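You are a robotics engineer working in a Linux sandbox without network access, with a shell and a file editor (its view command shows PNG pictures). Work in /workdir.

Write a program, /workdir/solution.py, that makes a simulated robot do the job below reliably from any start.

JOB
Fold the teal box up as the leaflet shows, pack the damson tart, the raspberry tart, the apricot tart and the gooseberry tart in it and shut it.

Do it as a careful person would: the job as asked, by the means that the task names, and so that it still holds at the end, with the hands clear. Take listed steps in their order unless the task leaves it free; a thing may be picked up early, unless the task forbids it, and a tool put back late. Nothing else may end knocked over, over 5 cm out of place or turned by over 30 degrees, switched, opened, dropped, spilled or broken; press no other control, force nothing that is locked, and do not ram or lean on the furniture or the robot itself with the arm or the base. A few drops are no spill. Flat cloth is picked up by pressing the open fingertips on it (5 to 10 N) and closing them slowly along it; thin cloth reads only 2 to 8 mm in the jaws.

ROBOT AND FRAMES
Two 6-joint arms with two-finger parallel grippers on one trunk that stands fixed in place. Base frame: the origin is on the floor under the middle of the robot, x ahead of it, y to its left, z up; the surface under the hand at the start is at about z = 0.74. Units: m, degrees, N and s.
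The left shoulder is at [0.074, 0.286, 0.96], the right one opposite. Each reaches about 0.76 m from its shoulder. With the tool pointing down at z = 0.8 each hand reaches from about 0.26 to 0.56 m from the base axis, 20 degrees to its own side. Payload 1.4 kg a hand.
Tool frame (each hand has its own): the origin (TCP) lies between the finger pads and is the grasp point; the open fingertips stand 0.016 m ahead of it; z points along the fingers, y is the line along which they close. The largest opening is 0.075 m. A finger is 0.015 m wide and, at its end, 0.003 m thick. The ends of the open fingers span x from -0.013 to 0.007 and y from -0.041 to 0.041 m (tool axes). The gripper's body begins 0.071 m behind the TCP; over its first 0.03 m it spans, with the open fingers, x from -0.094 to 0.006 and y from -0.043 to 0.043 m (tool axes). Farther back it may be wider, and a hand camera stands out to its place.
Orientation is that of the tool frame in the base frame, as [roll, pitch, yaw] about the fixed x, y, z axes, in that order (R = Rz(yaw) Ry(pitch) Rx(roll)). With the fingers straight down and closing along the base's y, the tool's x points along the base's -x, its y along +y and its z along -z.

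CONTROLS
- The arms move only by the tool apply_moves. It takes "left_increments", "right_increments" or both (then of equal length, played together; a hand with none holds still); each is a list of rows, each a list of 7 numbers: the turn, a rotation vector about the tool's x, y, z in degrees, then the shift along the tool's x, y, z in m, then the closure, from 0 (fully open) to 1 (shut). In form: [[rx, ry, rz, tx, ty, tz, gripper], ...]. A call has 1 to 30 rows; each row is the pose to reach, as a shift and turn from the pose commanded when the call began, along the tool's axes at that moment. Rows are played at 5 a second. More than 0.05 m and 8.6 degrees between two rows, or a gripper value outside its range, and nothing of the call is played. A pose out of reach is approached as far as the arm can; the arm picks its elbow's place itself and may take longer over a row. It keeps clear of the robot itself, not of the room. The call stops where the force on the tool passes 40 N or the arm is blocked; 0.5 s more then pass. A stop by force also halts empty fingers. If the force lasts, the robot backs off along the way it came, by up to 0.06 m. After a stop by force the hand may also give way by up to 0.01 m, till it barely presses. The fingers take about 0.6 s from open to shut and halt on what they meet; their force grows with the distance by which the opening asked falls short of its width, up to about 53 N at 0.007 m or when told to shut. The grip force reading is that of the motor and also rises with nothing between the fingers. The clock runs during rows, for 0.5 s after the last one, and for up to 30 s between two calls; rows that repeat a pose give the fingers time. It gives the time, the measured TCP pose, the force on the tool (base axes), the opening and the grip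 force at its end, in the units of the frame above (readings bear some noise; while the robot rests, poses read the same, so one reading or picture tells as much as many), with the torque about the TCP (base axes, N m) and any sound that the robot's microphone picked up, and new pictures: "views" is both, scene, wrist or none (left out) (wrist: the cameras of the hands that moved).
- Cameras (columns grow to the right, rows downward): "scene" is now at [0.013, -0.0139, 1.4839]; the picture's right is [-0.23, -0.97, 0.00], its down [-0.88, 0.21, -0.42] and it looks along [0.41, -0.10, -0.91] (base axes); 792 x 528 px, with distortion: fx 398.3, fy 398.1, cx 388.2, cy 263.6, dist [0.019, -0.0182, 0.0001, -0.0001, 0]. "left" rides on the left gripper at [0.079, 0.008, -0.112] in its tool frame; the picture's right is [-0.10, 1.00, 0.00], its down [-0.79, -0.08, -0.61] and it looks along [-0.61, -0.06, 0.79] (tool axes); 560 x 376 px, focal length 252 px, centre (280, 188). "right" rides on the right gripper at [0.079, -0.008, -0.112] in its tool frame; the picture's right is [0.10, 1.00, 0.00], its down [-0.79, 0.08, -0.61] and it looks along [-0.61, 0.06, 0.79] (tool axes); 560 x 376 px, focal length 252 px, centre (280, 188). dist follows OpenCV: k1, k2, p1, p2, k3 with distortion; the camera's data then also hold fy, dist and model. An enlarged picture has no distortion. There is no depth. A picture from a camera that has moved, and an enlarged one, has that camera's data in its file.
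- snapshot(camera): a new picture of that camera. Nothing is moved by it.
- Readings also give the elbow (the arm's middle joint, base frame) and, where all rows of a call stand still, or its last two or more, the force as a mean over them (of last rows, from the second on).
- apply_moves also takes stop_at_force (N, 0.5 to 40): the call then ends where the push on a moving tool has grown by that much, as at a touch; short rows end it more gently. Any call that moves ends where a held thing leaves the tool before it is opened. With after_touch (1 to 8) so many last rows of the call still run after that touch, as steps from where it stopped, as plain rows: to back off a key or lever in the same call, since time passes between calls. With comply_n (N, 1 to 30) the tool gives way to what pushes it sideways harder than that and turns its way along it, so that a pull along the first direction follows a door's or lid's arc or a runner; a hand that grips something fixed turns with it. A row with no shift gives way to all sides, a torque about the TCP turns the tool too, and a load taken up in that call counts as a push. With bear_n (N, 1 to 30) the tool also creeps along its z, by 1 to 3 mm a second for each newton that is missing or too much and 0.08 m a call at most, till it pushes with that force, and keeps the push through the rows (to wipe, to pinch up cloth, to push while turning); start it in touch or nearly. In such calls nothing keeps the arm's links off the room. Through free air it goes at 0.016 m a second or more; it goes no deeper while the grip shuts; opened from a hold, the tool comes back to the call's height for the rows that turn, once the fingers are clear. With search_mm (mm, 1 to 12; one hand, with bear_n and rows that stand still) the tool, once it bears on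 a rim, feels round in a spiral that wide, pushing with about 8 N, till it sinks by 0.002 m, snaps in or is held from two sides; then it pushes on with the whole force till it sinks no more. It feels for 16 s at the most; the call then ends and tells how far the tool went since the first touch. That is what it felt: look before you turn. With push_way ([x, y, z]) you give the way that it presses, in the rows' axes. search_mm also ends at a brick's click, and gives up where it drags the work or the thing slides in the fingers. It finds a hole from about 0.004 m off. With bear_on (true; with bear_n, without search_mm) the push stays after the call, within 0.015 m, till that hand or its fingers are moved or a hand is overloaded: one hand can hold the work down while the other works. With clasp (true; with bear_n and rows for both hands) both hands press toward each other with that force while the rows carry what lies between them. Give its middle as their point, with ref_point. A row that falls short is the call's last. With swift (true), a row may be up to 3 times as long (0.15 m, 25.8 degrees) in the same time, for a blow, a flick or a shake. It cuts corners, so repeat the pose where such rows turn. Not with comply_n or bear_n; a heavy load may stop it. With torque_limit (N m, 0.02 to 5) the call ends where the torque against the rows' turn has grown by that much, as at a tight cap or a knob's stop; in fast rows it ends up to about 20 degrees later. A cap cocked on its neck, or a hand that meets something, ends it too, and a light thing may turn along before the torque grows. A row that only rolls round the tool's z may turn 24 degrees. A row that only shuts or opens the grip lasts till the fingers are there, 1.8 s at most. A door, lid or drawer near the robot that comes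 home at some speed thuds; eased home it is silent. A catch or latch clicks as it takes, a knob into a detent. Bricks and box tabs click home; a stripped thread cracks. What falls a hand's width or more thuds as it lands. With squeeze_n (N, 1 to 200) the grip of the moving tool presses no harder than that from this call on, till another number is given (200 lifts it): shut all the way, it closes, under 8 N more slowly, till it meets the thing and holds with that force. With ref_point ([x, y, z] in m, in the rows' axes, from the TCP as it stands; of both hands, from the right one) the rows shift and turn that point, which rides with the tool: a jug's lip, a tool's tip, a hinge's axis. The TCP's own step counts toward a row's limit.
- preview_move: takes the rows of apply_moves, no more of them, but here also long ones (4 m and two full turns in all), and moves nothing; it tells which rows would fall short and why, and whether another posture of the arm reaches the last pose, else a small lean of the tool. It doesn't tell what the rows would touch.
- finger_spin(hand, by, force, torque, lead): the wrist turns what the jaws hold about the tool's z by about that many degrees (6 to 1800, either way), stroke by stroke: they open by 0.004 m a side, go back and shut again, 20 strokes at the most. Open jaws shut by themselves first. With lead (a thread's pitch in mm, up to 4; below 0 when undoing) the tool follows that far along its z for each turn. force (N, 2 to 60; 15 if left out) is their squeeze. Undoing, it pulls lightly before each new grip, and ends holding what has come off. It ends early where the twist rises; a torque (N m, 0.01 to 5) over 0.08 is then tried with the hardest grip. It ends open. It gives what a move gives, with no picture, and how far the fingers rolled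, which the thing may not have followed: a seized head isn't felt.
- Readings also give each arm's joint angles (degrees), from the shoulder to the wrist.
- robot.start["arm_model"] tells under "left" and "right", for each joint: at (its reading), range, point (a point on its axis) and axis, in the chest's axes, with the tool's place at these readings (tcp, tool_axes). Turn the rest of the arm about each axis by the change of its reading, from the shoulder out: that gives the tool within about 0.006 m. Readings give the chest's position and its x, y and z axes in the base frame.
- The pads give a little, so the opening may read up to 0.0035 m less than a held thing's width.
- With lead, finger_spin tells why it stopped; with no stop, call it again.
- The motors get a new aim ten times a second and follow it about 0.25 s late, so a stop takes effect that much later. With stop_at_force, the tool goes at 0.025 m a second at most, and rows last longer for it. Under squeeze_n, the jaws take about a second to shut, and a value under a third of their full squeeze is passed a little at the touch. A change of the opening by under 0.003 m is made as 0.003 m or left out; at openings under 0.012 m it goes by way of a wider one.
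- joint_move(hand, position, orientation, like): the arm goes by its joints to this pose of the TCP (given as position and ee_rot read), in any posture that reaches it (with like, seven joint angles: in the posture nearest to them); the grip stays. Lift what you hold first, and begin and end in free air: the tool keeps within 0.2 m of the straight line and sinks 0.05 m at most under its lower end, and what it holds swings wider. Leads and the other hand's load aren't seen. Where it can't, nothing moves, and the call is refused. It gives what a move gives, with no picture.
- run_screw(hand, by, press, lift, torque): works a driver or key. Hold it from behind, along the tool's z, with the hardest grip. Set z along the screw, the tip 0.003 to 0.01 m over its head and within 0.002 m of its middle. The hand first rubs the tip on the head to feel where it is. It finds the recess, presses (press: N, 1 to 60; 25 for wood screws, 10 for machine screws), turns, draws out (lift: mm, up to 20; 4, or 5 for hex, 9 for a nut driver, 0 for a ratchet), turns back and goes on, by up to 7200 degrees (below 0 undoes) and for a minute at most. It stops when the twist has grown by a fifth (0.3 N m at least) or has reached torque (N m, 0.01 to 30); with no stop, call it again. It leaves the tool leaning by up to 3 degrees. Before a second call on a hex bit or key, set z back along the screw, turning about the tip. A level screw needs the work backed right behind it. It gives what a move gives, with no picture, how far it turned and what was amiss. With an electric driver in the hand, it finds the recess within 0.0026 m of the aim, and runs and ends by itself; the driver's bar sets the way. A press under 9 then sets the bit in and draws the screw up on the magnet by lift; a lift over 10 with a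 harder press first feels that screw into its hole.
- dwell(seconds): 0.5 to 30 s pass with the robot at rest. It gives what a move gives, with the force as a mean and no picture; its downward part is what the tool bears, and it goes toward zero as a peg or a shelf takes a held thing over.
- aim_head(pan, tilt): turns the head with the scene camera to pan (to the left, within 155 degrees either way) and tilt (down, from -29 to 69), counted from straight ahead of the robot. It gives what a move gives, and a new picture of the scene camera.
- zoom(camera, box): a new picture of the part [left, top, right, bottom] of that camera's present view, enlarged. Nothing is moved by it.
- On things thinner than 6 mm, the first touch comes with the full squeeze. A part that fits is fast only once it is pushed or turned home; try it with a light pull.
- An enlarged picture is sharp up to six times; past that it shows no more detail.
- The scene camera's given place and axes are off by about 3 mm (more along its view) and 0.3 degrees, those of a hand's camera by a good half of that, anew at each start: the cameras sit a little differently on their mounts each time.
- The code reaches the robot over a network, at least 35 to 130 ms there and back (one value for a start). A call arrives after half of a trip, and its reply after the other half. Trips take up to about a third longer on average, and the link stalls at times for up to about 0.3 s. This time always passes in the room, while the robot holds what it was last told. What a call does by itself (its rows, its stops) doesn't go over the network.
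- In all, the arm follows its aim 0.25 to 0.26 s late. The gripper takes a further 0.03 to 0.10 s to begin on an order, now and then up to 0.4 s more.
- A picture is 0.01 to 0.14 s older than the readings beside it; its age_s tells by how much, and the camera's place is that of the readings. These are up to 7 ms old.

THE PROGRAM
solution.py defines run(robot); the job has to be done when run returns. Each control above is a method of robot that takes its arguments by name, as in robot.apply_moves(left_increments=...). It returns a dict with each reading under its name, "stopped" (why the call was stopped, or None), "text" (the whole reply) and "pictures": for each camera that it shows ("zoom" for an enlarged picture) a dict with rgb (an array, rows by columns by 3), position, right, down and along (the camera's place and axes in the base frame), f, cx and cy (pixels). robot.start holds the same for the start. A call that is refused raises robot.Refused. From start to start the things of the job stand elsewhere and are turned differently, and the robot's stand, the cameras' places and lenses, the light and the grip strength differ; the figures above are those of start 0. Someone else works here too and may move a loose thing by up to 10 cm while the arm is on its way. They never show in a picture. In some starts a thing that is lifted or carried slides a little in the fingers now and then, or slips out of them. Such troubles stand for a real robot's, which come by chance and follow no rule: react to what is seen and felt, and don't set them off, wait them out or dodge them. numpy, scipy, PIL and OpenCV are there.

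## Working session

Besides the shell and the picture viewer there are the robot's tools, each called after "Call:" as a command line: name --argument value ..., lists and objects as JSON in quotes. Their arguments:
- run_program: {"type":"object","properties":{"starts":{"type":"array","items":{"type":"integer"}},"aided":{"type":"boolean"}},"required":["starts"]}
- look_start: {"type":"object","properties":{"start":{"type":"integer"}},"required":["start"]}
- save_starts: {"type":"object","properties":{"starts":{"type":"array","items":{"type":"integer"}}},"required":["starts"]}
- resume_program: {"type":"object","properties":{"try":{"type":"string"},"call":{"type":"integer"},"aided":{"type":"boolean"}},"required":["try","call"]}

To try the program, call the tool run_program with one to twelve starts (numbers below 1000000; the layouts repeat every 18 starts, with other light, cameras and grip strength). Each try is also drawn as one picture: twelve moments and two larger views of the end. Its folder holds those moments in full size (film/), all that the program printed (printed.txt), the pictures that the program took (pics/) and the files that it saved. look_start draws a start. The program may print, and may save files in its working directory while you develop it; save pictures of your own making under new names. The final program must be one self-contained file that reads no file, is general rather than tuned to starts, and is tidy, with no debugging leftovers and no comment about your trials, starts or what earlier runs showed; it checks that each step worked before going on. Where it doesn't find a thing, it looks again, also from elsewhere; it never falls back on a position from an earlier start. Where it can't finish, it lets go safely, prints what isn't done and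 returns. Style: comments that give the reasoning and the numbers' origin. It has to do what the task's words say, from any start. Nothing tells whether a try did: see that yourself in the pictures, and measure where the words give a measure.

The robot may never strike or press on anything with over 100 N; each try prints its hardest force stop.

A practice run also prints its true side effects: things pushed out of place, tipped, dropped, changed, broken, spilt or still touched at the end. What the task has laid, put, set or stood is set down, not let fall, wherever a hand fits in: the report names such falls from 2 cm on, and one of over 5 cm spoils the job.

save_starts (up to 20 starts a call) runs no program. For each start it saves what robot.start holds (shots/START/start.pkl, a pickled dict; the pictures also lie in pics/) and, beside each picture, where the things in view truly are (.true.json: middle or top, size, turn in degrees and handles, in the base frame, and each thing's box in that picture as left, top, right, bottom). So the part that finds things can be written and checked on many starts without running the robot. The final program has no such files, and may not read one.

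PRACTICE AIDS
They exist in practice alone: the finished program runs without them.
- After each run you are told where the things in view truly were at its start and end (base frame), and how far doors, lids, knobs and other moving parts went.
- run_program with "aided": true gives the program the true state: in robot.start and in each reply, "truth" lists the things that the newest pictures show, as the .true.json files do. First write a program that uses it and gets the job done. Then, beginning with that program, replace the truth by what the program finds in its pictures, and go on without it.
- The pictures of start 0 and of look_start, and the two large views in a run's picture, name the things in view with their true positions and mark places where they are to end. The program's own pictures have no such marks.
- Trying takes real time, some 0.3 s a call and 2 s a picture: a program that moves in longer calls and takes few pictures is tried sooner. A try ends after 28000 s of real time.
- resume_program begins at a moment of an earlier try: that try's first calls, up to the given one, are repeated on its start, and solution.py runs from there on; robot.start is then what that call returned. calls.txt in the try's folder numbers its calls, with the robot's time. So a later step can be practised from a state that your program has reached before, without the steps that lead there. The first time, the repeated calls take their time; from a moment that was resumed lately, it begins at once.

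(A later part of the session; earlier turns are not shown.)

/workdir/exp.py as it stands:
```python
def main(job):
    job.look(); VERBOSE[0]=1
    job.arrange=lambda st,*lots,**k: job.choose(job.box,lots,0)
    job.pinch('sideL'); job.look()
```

```bash
cd /workdir && ls && wc -l core.py model.py sight.py paths.py steps.py dev.py exp.py && cat core.py
```

```text
collect.py
core.py
dev.py
exp.py
exp0.py
exp_lift.py
exp_pinch.py
keep
lib0.py
lib1.py
log.pkl
model.py
paths.py
pics
runs
shots
sight.py
solution.py
start0
steps.py
tools
vis.py
  425 core.py
  113 model.py
  414 sight.py
  379 paths.py
  390 steps.py
  112 dev.py
    4 exp.py
 1837 total
Run 057/058 (start 25): fingertip drag works (lag 34mm). Pinch with g12 failed to yield crease, g16 ok -> try lateral push ff. Hand-cam probe: tip x exact under load (readings show -10), real tip ~1.7mm lower than TIP.
tools/build.sh [RUN CALL] embeds state for resume; tools/p.sh prints last run.
import functools
import itertools

import cv2
import numpy as np
from scipy.optimize import least_squares
from scipy.spatial import cKDTree
from scipy.spatial.distance import cdist
from scipy.spatial.transform import Rotation

# Lengths are in mm, angles in degrees and forces in N, except at the robot's interface.
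EX, EY, EZ = np.eye(3)
TABLE = 740.0


class Failed(Exception):
    """A step that could not be brought off."""


def vec(*v):
    return np.array(v, float)


def unit(v):
    return np.asarray(v, float) / np.linalg.norm(v)


def cross(a, b):
    return vec(a[1] * b[2] - a[2] * b[1], a[2] * b[0] - a[0] * b[2], a[0] * b[1] - a[1] * b[0])


def sin(a):
    return np.sin(a * (np.pi / 180))


def cos(a):
    return np.cos(a * (np.pi / 180))


def atan2(y, x):
    return np.degrees(np.arctan2(y, x))


def wrap(a):
    return (a + 180) % 360 - 180


def turn(rotvec):
    return cv2.Rodrigues(np.radians(np.asarray(rotvec, float)))[0]


def rotvec(R):
    return np.degrees(Rotation.from_matrix(R).as_rotvec())


def axes(z, x):
    """The orientation whose z is as given and whose x is as near to the given one as can be."""
    z = unit(z)
    x = unit(np.asarray(x, float) - z * np.dot(x, z))
    return np.stack([x, cross(z, x), z], 1)


class Frame:
    """A place and an orientation."""

    def __init__(self, p=(0, 0, 0), R=np.eye(3)):
        self.p, self.R = np.array(p, float), R

    def __call__(self, points):
        return np.asarray(points, float) @ self.R.T + self.p

    def __mul__(self, other):
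        return Frame(self(other.p), self.R @ other.R)

    def __add__(self, shift):
        return Frame(self.p + shift, self.R)

    def local(self, points):
        return (np.asarray(points, float) - self.p) @ self.R

    def inverse(self):
        return Frame(-self.p @ self.R, self.R.T)

    def toward(self, other, t):
        return Frame(self.p + t * (other.p - self.p), self.R @ turn(t * rotvec(self.R.T @ other.R)))

    @property
    def yaw(self):
        return atan2(self.R[1, 0], self.R[0, 0])


def level(x, y, z, yaw):
    return Frame((x, y, z), turn(yaw * EZ))


def placed(point, R, tool_point):
    """The tool's pose that has orientation R and one of its points at a given place."""
    return Frame(np.asarray(point, float) - R @ np.asarray(tool_point, float), R)


# ---------------------------------------------------------------- arms

# Link lengths and joint ranges follow from robot.start["arm_model"]. The joints are base yaw,
# shoulder, elbow, wrist pitch, wrist yaw and roll.
UPPER_ARM, FOREARM, ELBOW_BEND, WRIST_LINK = 264.0, 252.3, 13.76, 74.0
WRIST_TO_TCP = vec(44.0, 0, 166.3)
JOINT_LOW, JOINT_HIGH = vec(-148, -88, 2, -88, 2, -118), vec(173, 118, 175, 88, 178, 118)
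# N mm a radian, from how far each joint gives under a known push, the links' own flex included.
JOINT_STIFFNESS = vec(160, 250, 250, 21.5, 11.7, 10.8) * 1000
FULL_OPENING = 75.0
TIP = vec(0, 0, 16)


def fingertip(side, opening):
    """The middle of one finger's end, on the pad's side, in tool axes."""
    return TIP + EY * side * opening / 2


def forward(side, q):
    """The tool's pose at joint angles q, with a point on each joint's axis and that axis."""
    out = vec(cos(-side * q[0]), sin(-side * q[0]), 0)
    across = cross(EZ, out)

    def rising(angle):
        return cos(angle) * out + sin(angle) * EZ

    foot = vec(60, 300 * side, 960)
    shoulder = foot + 20 * out
    elbow = shoulder + UPPER_ARM * rising(90 - q[1])
    pitch = elbow + FOREARM * rising(90 - q[1] - q[2] + ELBOW_BEND)
    link = rising(90 - q[1] - q[2] - q[3])
    wrist = pitch + WRIST_LINK * link
    z = link * cos(q[4] - 90) + across * side * sin(q[4] - 90)
    x = rising(-q[1] - q[2] - q[3])
    x = x * cos(q[5]) - side * cross(z, x) * sin(q[5])
    R = np.stack([x, cross(z, x), z], 1)
    return (Frame(wrist + R @ WRIST_TO_TCP, R), np.array([foot, shoulder, elbow, pitch, wrist, wrist]),
            np.array([-side * EZ, across, across, across, side * cross(link, across), -side * z]))


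def inverse(side, tool):
    """The joint angles (elbow up) for a pose or a stack of poses; nan where the arm is too short or too long."""
    wrist = tool.p - tool.R @ WRIST_TO_TCP - vec(60, 300 * side, 960)
    yaw = atan2(wrist[..., 1], wrist[..., 0])

    def out(v):
        return cos(yaw) * v[..., 0] + sin(yaw) * v[..., 1]

    x, y, z = (tool.R[..., i] for i in range(3))
    dip = atan2(-z[..., 2], out(z))
    r, h = out(wrist) - WRIST_LINK * cos(dip) - 20, wrist[..., 2] + WRIST_LINK * sin(dip)
    span = np.hypot(r, h)
    span = np.where((span > 50) & (span < UPPER_ARM + FOREARM - 2), span, np.nan)
    upper = atan2(h, r) + np.degrees(np.arccos((UPPER_ARM ** 2 + span ** 2 - FOREARM ** 2) / (2 * UPPER_ARM * span)))
    fore = atan2(h - UPPER_ARM * sin(upper), r - UPPER_ARM * cos(upper))
    aside = np.degrees(np.arcsin(np.clip(cos(yaw) * z[..., 1] - sin(yaw) * z[..., 0], -1, 1)))
    roll = atan2(sin(dip) * out(y) + cos(dip) * y[..., 2], -sin(dip) * out(x) - cos(dip) * x[..., 2])
    return np.stack([-side * yaw, 90 - upper, upper - fore + ELBOW_BEND, dip + fore - ELBOW_BEND,
                     90 + side * aside, -side * roll], -1)


def hand_gap(points, opening):
    """How far points, in tool axes, are from the hand; below zero within it."""
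    x, y, z = points[:, 0], np.abs(points[:, 1]), points[:, 2]
    thick = np.interp(z, (-50, -12, 16), (23, 6.8, 2.2))
    flare = np.interp(z, (-54, -42, -26, 16), (-97, -60, -42, -5.5))
    finger = np.max([z - 16, -58 - z, x - 6, 0.73 * (flare - x), opening / 2 - y, y - opening / 2 - thick], 0)
    body = np.max([z + 56, -210 - z, x - 8, -97 - x, y - 45], 0)
    camera = np.max([z + 103, -140 - z, x - 104, -x, y - 22], 0)
    return np.minimum(np.minimum(finger, body), camera)


def hand_outline(opening):
    """The hand's corners in tool axes, apart from the fingers' ends."""
    fingers = [(x, s * (opening / 2 + thick), z) for s in (1, -1)
               for x, z, thick in ((6, -12, 7), (-30, -12, 7), (6, -50, 23), (-60, -42, 20))]
    body = [(x, s * 45, z) for s in (1, -1) for x, z in ((8, -58), (-97, -54), (8, -200), (-97, -200))]
    camera = [(104, s * 22, z) for s in (1, -1) for z in (-103, -137)]
    return np.array(fingers + body + camera, float)


def hand_skin():
    grid = np.mgrid[-95:104:16.5, -42:43:14, -205:17:17].reshape(3, -1).T
    gap = hand_gap(grid, 0)
    return grid[(gap < 2) & (gap > -14)]


HAND_SKIN, FOREARM_RADIUS = hand_skin(), 40.0


def forearm(side, q):
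    """Points along the middle of the forearm and the wrist."""
    joints = forward(side, q)[1]
    return np.vstack([np.linspace(joints[2], joints[3], 7), joints[4]])


def body_gap(points):
    """How far points are from the room that the robot keeps free round its stand and its shoulders."""
    x, y, z = points[:, 0], np.abs(points[:, 1]), points[:, 2]
    return min(np.max([x - 172, y - 440, z - 878], 0).min(), np.max([x - 128, y - 345, z - 985], 0).min())


class Way:
    """A point of a path: the tool's true pose, the opening, the force that a point of the tool exerts, and
    where the box has been taken by then."""

    def __init__(self, tool, opening=None, force=(0, 0, 0), at=TIP, box=Frame()):
        self.tool, self.opening, self.box = tool, opening, box
        self.force, self.at = np.array(force, float), np.array(at, float)

    def on(self, box):
        """From the box's frame to the robot's."""
        return Way(box * self.tool, self.opening, box.R @ self.force, self.at, box * self.box)

    def toward(self, other, t):
        return Way(self.tool.toward(other.tool, t), self.opening + t * (other.opening - self.opening),
                   self.force + t * (other.force - self.force), self.at + t * (other.at - self.at))


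def thinned(ways):
    """A path without the points that all but repeat the one before."""
    kept = ways[-1:]
    for way in ways[-2::-1]:
        change = way.tool.inverse() * kept[0].tool
        if np.linalg.norm(change.p) > 8 or np.linalg.norm(rotvec(change.R)) > 2:
            kept.insert(0, way)
    return kept


# What the readings don't show. The links bend by so many degrees for each metre of the hand's lever about
# a joint. The rest differs from start to start: the offsets of the six joints, the shift and the lean of the
# arm's foot, and the shift of the tool. All are from the hands' cameras' places over the blank.
SAG = vec(0, 1.5, 0, 7.3, 8.2, 4)
USUAL_ERROR = vec(0, 0, 0, 0, 0, 0, 0, 0, 0, 0, -0.9, 1.3, 0, 0.4)
ERROR_SPREAD = vec(1, 1, 1, 3, 3, 3, 10, 5, 4, 0.3, 0.3, 0.8, 0.8, 0.8)


def torques(side, q, point, force):
    """What a force at a point of the tool takes from each joint."""
    tool, points, directions = forward(side, q)
    return (directions * np.cross(tool(point) - points, force)).sum(1)


def sag(side, q):
    return SAG * torques(side, q, (-30, 0, -110), -EZ) / 1000


class Arm:
    """One arm: what its readings truly mean, and what it has been told last."""

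    def __init__(self, name, reply):
        self.name, self.side = name, 1 if name == "left" else -1
        self.mount, self.calibrated, self.parked = None, False, False
        self.correct(USUAL_ERROR)
        self.take(reply)
        self.way = Way(self.tool, self.opening)
        self.settle()

    def correct(self, error):
        foot, lean = vec(60, 300 * self.side, 960), turn((*error[9:11], 0))
        self.error, self.foot = error, Frame(foot + error[6:9] - lean @ foot, lean)

    def take(self, reply):
        turned = Rotation.from_euler("xyz", reply[self.name + "_ee_rot"], degrees=True).as_matrix()
        self.read = Frame(vec(*reply[self.name + "_position"]) * 1000, turned)
        self.q = np.delete(vec(*reply[self.name + "_joint angles"]), 2)
        fine = inverse(self.side, self.read)  # the pose is given more finely than the angles
        if np.abs(fine - self.q).max() < 3:
            self.q = fine
        self.tool = self.true(self.q)
        self.bulk = self.tool(HAND_SKIN), forearm(self.side, self.q + self.error[:6])
        self.opening = reply[self.name + "_opening"] * 1000
        self.grip = reply[self.name + "_gripper_force"]
        self.force = vec(*reply[self.name + "_force"])

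    def settle(self):
        """Go on from where the arm stands, as the robot does after a stop."""
        self.told, self.way = self.read, Way(self.tool, self.way.opening)

    def pose(self, angles):
        """The tool's pose at the true angles of the joints."""
        return self.foot * forward(self.side, angles)[0] * Frame(self.error[11:])

    def true(self, q):
        """The tool's pose at the angles that are read."""
        return self.pose(q + self.error[:6] + sag(self.side, q + self.error[:6]))

    def joints(self, way):
        """The true angles to aim at. The joints are springs, so a force is got by aiming beyond the pose."""
        angles = inverse(self.side, self.foot.inverse() * (way.tool + way.tool.R @ -self.error[11:]))
        if way.force.any():
            angles = angles + np.degrees(torques(self.side, angles, way.at, way.force) / JOINT_STIFFNESS)
        return angles

    def bulk_at(self, tool):
        """Points on the hand, and along the middle of the forearm."""
        return tool(HAND_SKIN), forearm(self.side, self.joints(Way(tool)))

    def order(self, way):
        """The pose to tell the robot."""
        angles = self.joints(way)
        if np.isnan(angles).any():
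            raise Failed("a pose is out of the %s arm's reach" % self.name)
        return forward(self.side, angles - sag(self.side, angles) - self.error[:6])[0]

    def margin(self, way):
        """The room, in degrees, to a joint's stop or to the straight elbow."""
        q = self.joints(way) - self.error[:6]
        room = np.minimum(np.minimum(q - JOINT_LOW, JOINT_HIGH - q).min(-1), (q[..., 2] - ELBOW_BEND - 12) / 2)
        return np.where(np.isnan(room), -90.0, room)

    def rows(self, ways, step):
        """The path cut into rows of at most step mm; a repeated way is a row that stands still."""
        rows, last = [], self.way
        for way in ways:
            way = Way(way.tool, last.opening if way.opening is None else way.opening, way.force, way.at)
            a, b = self.order(last), self.order(way)
            # Three mm count as a degree; the robot takes 8.6 degrees a row at the most.
            count = max(np.linalg.norm(b.p - a.p) / step, np.linalg.norm(rotvec(a.R.T @ b.R)) / min(7, step / 3), 1)
            count = int(np.ceil(count - 1e-6))
            rows += [last.toward(way, (i + 1) / count) for i in range(count)]
            last = way
        return rows


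class Rig:
    """The robot, moved along paths of true poses."""

    def __init__(self, robot):
        self.robot, self.reply = robot, robot.start
        self.left, self.right = Arm("left", robot.start), Arm("right", robot.start)
        self.clicks = 0

    def take(self, reply):
        self.reply = reply
        self.left.take(reply)
        self.right.take(reply)
        self.clicks += reply["text"].lower().count("click")

    def move(self, arm, ways, step=25, **options):
        """Play a path at step mm a row (a fifth of a second). Tells why it stopped, if it did."""
        rows = arm.rows(ways, step)
        for first in range(0, len(rows), 30):
            increments = []
            for way in rows[first:first + 30]:
                told = arm.order(way)
                change = arm.told.inverse() * told
                closure = np.clip(1 - way.opening / FULL_OPENING, 0, 1)
                increments.append([float(v) for v in (*rotvec(change.R), *change.p / 1000, closure)])
            self.take(self.robot.apply_moves(**{arm.name + "_increments": increments}, views="none", **options))
            arm.told, arm.way = told, way
            if self.reply["stopped"]:
                arm.settle()
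                return self.reply["stopped"]
        return None

    def sync(self, arm):
        """Rows count from the pose that the robot was told last; only a move by the joints names it outright."""
        told = arm.order(arm.way)
        angles = Rotation.from_matrix(told.R).as_euler("xyz", degrees=True)
        self.take(self.robot.joint_move(hand=arm.name, position=(told.p / 1000).tolist(), orientation=angles.tolist(),
                                        like=np.insert(arm.q, 2, 0).tolist()))
        arm.told = told

    def zoom(self, camera, low, high):
        return self.robot.zoom(camera=camera, box=[int(round(v)) for v in (*low, *high)])["pictures"]["zoom"]

    def wait(self, seconds):
        self.take(self.robot.dwell(seconds=seconds))

    def jaws(self, arm, opening, rows=3, **options):
        way = Way(arm.way.tool, opening, arm.way.force, arm.way.at)
        return self.move(arm, [way] * rows, **options)

    def clearance(self, arm, tool, opening, points, other=None):
        """The room between an arm at a pose and the table, the robot itself, some points and the other arm's bulk."""
        skin, limb = other or (self.right if arm is self.left else self.left).bulk
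        mine = forearm(arm.side, arm.joints(Way(tool)))
        corners = tool(hand_outline(opening))
        room = min(corners[:, 2].min() - TABLE, body_gap(corners), body_gap(mine) - FOREARM_RADIUS + 10)
        for things, radius in ((points, 0), (skin, 12), (limb, FOREARM_RADIUS)):
            if len(things):
                room = min(room, hand_gap(tool.local(things), opening).min() - radius,
                           cdist(mine, things).min() - radius - FOREARM_RADIUS)
        return room

    def travel(self, arm, tool, opening, points):
        """Up, across by the joints and down to a pose, just so high that the table and the points are missed."""
        def raised(pose, height):
            """Straight up as far as the wrist allows, and the rest with the shoulder."""
            for rise in np.arange(height, -1, -10):
                if rise < 10 or arm.margin(Way(pose + rise * EZ)) > 2:
                    q = arm.joints(Way(pose + rise * EZ))
                    return [arm.joints(Way(pose)), q, q - vec(0, (height - rise) / 5, 0, 0, 0, 0)]

        def line(a, b):
            count = int(np.abs((b - a) * vec(1.5, 1.5, 1.5, 1, 1, 1)).max() / 4) + 1
            return [arm.pose(a + t * (b - a)) for t in np.arange(1, count + 1) / count]

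        def room(poses, openings):
            return min(self.clearance(arm, pose, wide, points) for pose in poses for wide in openings)

        start, before = arm.way.tool, arm.way.opening
        if np.isnan(arm.joints(Way(start)) + arm.joints(Way(tool))).any():
            raise Failed("a pose is out of the %s arm's reach" % arm.name)
        paths = []
        for height in (40, 70, 100, 140, 180, 230, 280, 340):
            up, down = (raised(pose, max(TABLE + height - pose(TIP)[2], 0)) for pose in (start, tool))
            rising, across = line(*up[:2]) + line(*up[1:]), line(up[2], down[2])
            sinking = line(down[2], down[1]) + line(down[1], down[0])
            # The ends may be as close to things as they have to be; between them the hand keeps 20 mm off.
            spare = min(room(rising, [before]) - min(room([start], [before]) - 2, 8),
                        room(sinking, [opening]) - min(room([tool], [opening]) - 2, 8),
                        room(across, [FULL_OPENING]) - 20, min(pose(TIP)[2] for pose in across) - TABLE - 35)
            paths.append((spare, [Way(pose, before) for pose in rising] + [Way(pose, opening) for pose in across + sinking]))
            if spare >= 0:
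                break
        spare, ways = max(paths, key=lambda path: path[0])
        if spare < -12:
            raise Failed("the %s arm finds no free way" % arm.name)
        if self.move(arm, thinned(ways), step=40):
            raise Failed("the %s arm met something on its way" % arm.name)
        astray = arm.told.inverse() * arm.read
        if np.linalg.norm(astray.p) > 8 or np.linalg.norm(rotvec(astray.R)) > 3:
            self.sync(arm)
```

```bash
cd /workdir && cat model.py
```

```text
# ---------------------------------------------------------------- the box

# The blank's outline, measured in enlarged pictures. Its frame lies on the table under the middle of
# the base: x to the right side, y to the lid. The card is 3 mm thick and folds about its middle.
CARD = 3.0
SIDE_CREASE, SIDE_EDGE = 81.5, 129.4
EAR_CREASE, END_CREASE = 83.2, 86.6
TOP_CREASE, INNER_CREASE, INNER_EDGE = 134.8, 141.4, 186.8
LID_CREASE, FLAP_CREASE, FLAP_EDGE = 135.0, 298.0, 337.0
WING_CREASE, WING_EDGE = 76.8, 117.0
WALL = SIDE_EDGE - SIDE_CREASE
KEPT = 0.58  # a crease that is held for some seconds keeps this share of the farthest that it was bent


def both_halves(half):
    return half + [(-x, y) for x, y in half[::-1]]


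def make_panels():
    """name: (the panel that it hangs on, a point of the crease, its axis, the outline anticlockwise)"""
    panels = {"base": (None, None, None, both_halves([(SIDE_CREASE, -END_CREASE), (SIDE_CREASE, END_CREASE)]))}
    panels["front"] = ("base", (0, -END_CREASE), (-1, 0),
                       both_halves([(83, -TOP_CREASE), (83, -92), (SIDE_CREASE, -END_CREASE)]))
    panels["top"] = ("front", (0, -TOP_CREASE), (-1, 0), both_halves([(79, -INNER_CREASE), (79, -TOP_CREASE)]))
    panels["inner"] = ("top", (0, -INNER_CREASE), (-1, 0), both_halves(
        [(26.5, -INNER_EDGE), (28.5, -189.8), (61, -189.8), (63, -INNER_EDGE), (76, -INNER_EDGE), (79, -INNER_CREASE)]))
    panels["back"] = ("base", (0, END_CREASE), (1, 0), both_halves([(SIDE_CREASE, END_CREASE), (SIDE_CREASE, LID_CREASE)]))
    panels["lid"] = ("back", (0, LID_CREASE), (1, 0), both_halves([(77.7, LID_CREASE), (77.7, FLAP_CREASE)]))
    panels["flap"] = ("lid", (0, FLAP_CREASE), (1, 0), both_halves([(72.1, FLAP_CREASE), (60.6, FLAP_EDGE)]))
    for tag, s in (("R", 1), ("L", -1)):
        def sided(outline):
            return [(s * x, y) for x, y in outline[::s]]

        panels["side" + tag] = ("base", (s * SIDE_CREASE, 0), (0, -s), sided(
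            [(SIDE_CREASE, -EAR_CREASE), (SIDE_EDGE, -EAR_CREASE), (SIDE_EDGE, EAR_CREASE), (SIDE_CREASE, EAR_CREASE)]))
        panels["fear" + tag] = ("side" + tag, (0, -EAR_CREASE), (-1, 0), sided(
            [(84.1, -142.7), (117.5, -142.7), (127.5, -122.7), (127.5, -EAR_CREASE), (84.1, -EAR_CREASE)]))
        panels["bear" + tag] = ("side" + tag, (0, EAR_CREASE), (1, 0), sided(
            [(84.1, EAR_CREASE), (127.5, EAR_CREASE), (127.5, 118.7), (117.5, 138.7), (84.1, 138.7)]))
        panels["wing" + tag] = ("lid", (s * WING_CREASE, 0), (0, -s), sided(
            [(WING_CREASE, 140.4), (85, 142.1), (92.8, 146.8), (101.2, 156.1), (109.5, 168.8), (WING_EDGE, 185),
             (WING_EDGE, 275.4), (WING_CREASE, 290.4)]))
    return panels


PANELS = make_panels()


def panel_frame(name, angles):
    """The way from the flat blank (z = 0 in the card's middle) to the box's frame, for one panel."""
    parent, point, axis, _ = PANELS[name]
    if parent is None:
        return Frame((0, 0, CARD / 2))
    R, crease = turn(vec(*axis, 0) * angles.get(name, 0.0)), vec(*point, 0)
    return panel_frame(parent, angles) * Frame(crease - R @ crease, R)


def panel_frames(angles):
    return {name: panel_frame(name, angles) for name in PANELS}


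def crease_frame(name, along=0.0):
    """A frame on a panel's crease, in the flat blank's axes: x away from the panel, y the crease's axis."""
    _, point, axis, _ = PANELS[name]
    y = vec(*axis, 0)
    return Frame(vec(*point, 0) + along * np.abs(y), np.stack([np.cross(y, EZ), y, EZ], 1))


def reach_of(name):
    """How far a panel's outer edge is from its crease."""
    return -crease_frame(name).local([(x, y, 0) for x, y in PANELS[name][3]])[:, 0].min()


def spread(outline, spacing=7.0):
    """Points along a panel's outline and all over it."""
    corners = np.array(outline, float)
    edges = [a + t * (b - a) for a, b in zip(corners, np.roll(corners, -1, 0))
             for t in np.arange(0, 1, spacing / 1.5 / np.linalg.norm(b - a))]
    low, high = corners.min(0), corners.max(0)
    inside = [(x, y) for x in np.arange(low[0] + 5, high[0], 2 * spacing) for y in np.arange(low[1] + 5, high[1], 2 * spacing)
              if cv2.pointPolygonTest(corners.astype(np.float32), (x, y), False) > 0]
    return np.array([(x, y, 0) for x, y in edges + inside])


SPREAD = {name: spread(panel[3]) for name, panel in PANELS.items()}


def hangs_on(name, other):
    return name is not None and (name == other or hangs_on(PANELS[name][0], other))


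def family(name):
    """A panel and all that hangs on it."""
    return [other for other in PANELS if hangs_on(other, name)]


def card_points(angles, without=()):
    """Points all over the box in its own frame, without some panels."""
    return np.vstack([frame(SPREAD[name]) for name, frame in panel_frames(angles).items() if name not in without])


def rocked(angle, about=END_CREASE):
    """The box's pose, in its own frame, with the front tipped up: about the back wall's crease, or a line beyond."""
    pivot = Frame((0, about, CARD / 2))
    return pivot * Frame(R=turn(-angle * EX)) * pivot.inverse()


TART_WIDTH, TART_HEIGHT, BOARD = 52.0, 18.0, 12.0
TART_SKIN = np.array([(r * cos(a), r * sin(a), z) for r, z in ((26, 18), (26, 8), (13, 18)) for a in range(0, 360, 20)])
# These leave 18 mm between the tarts, and 12 mm to the lid's wings and flap.
SPOTS = [vec(x, y, CARD) for x in (-35, 35) for y in (-35, 35)]
```

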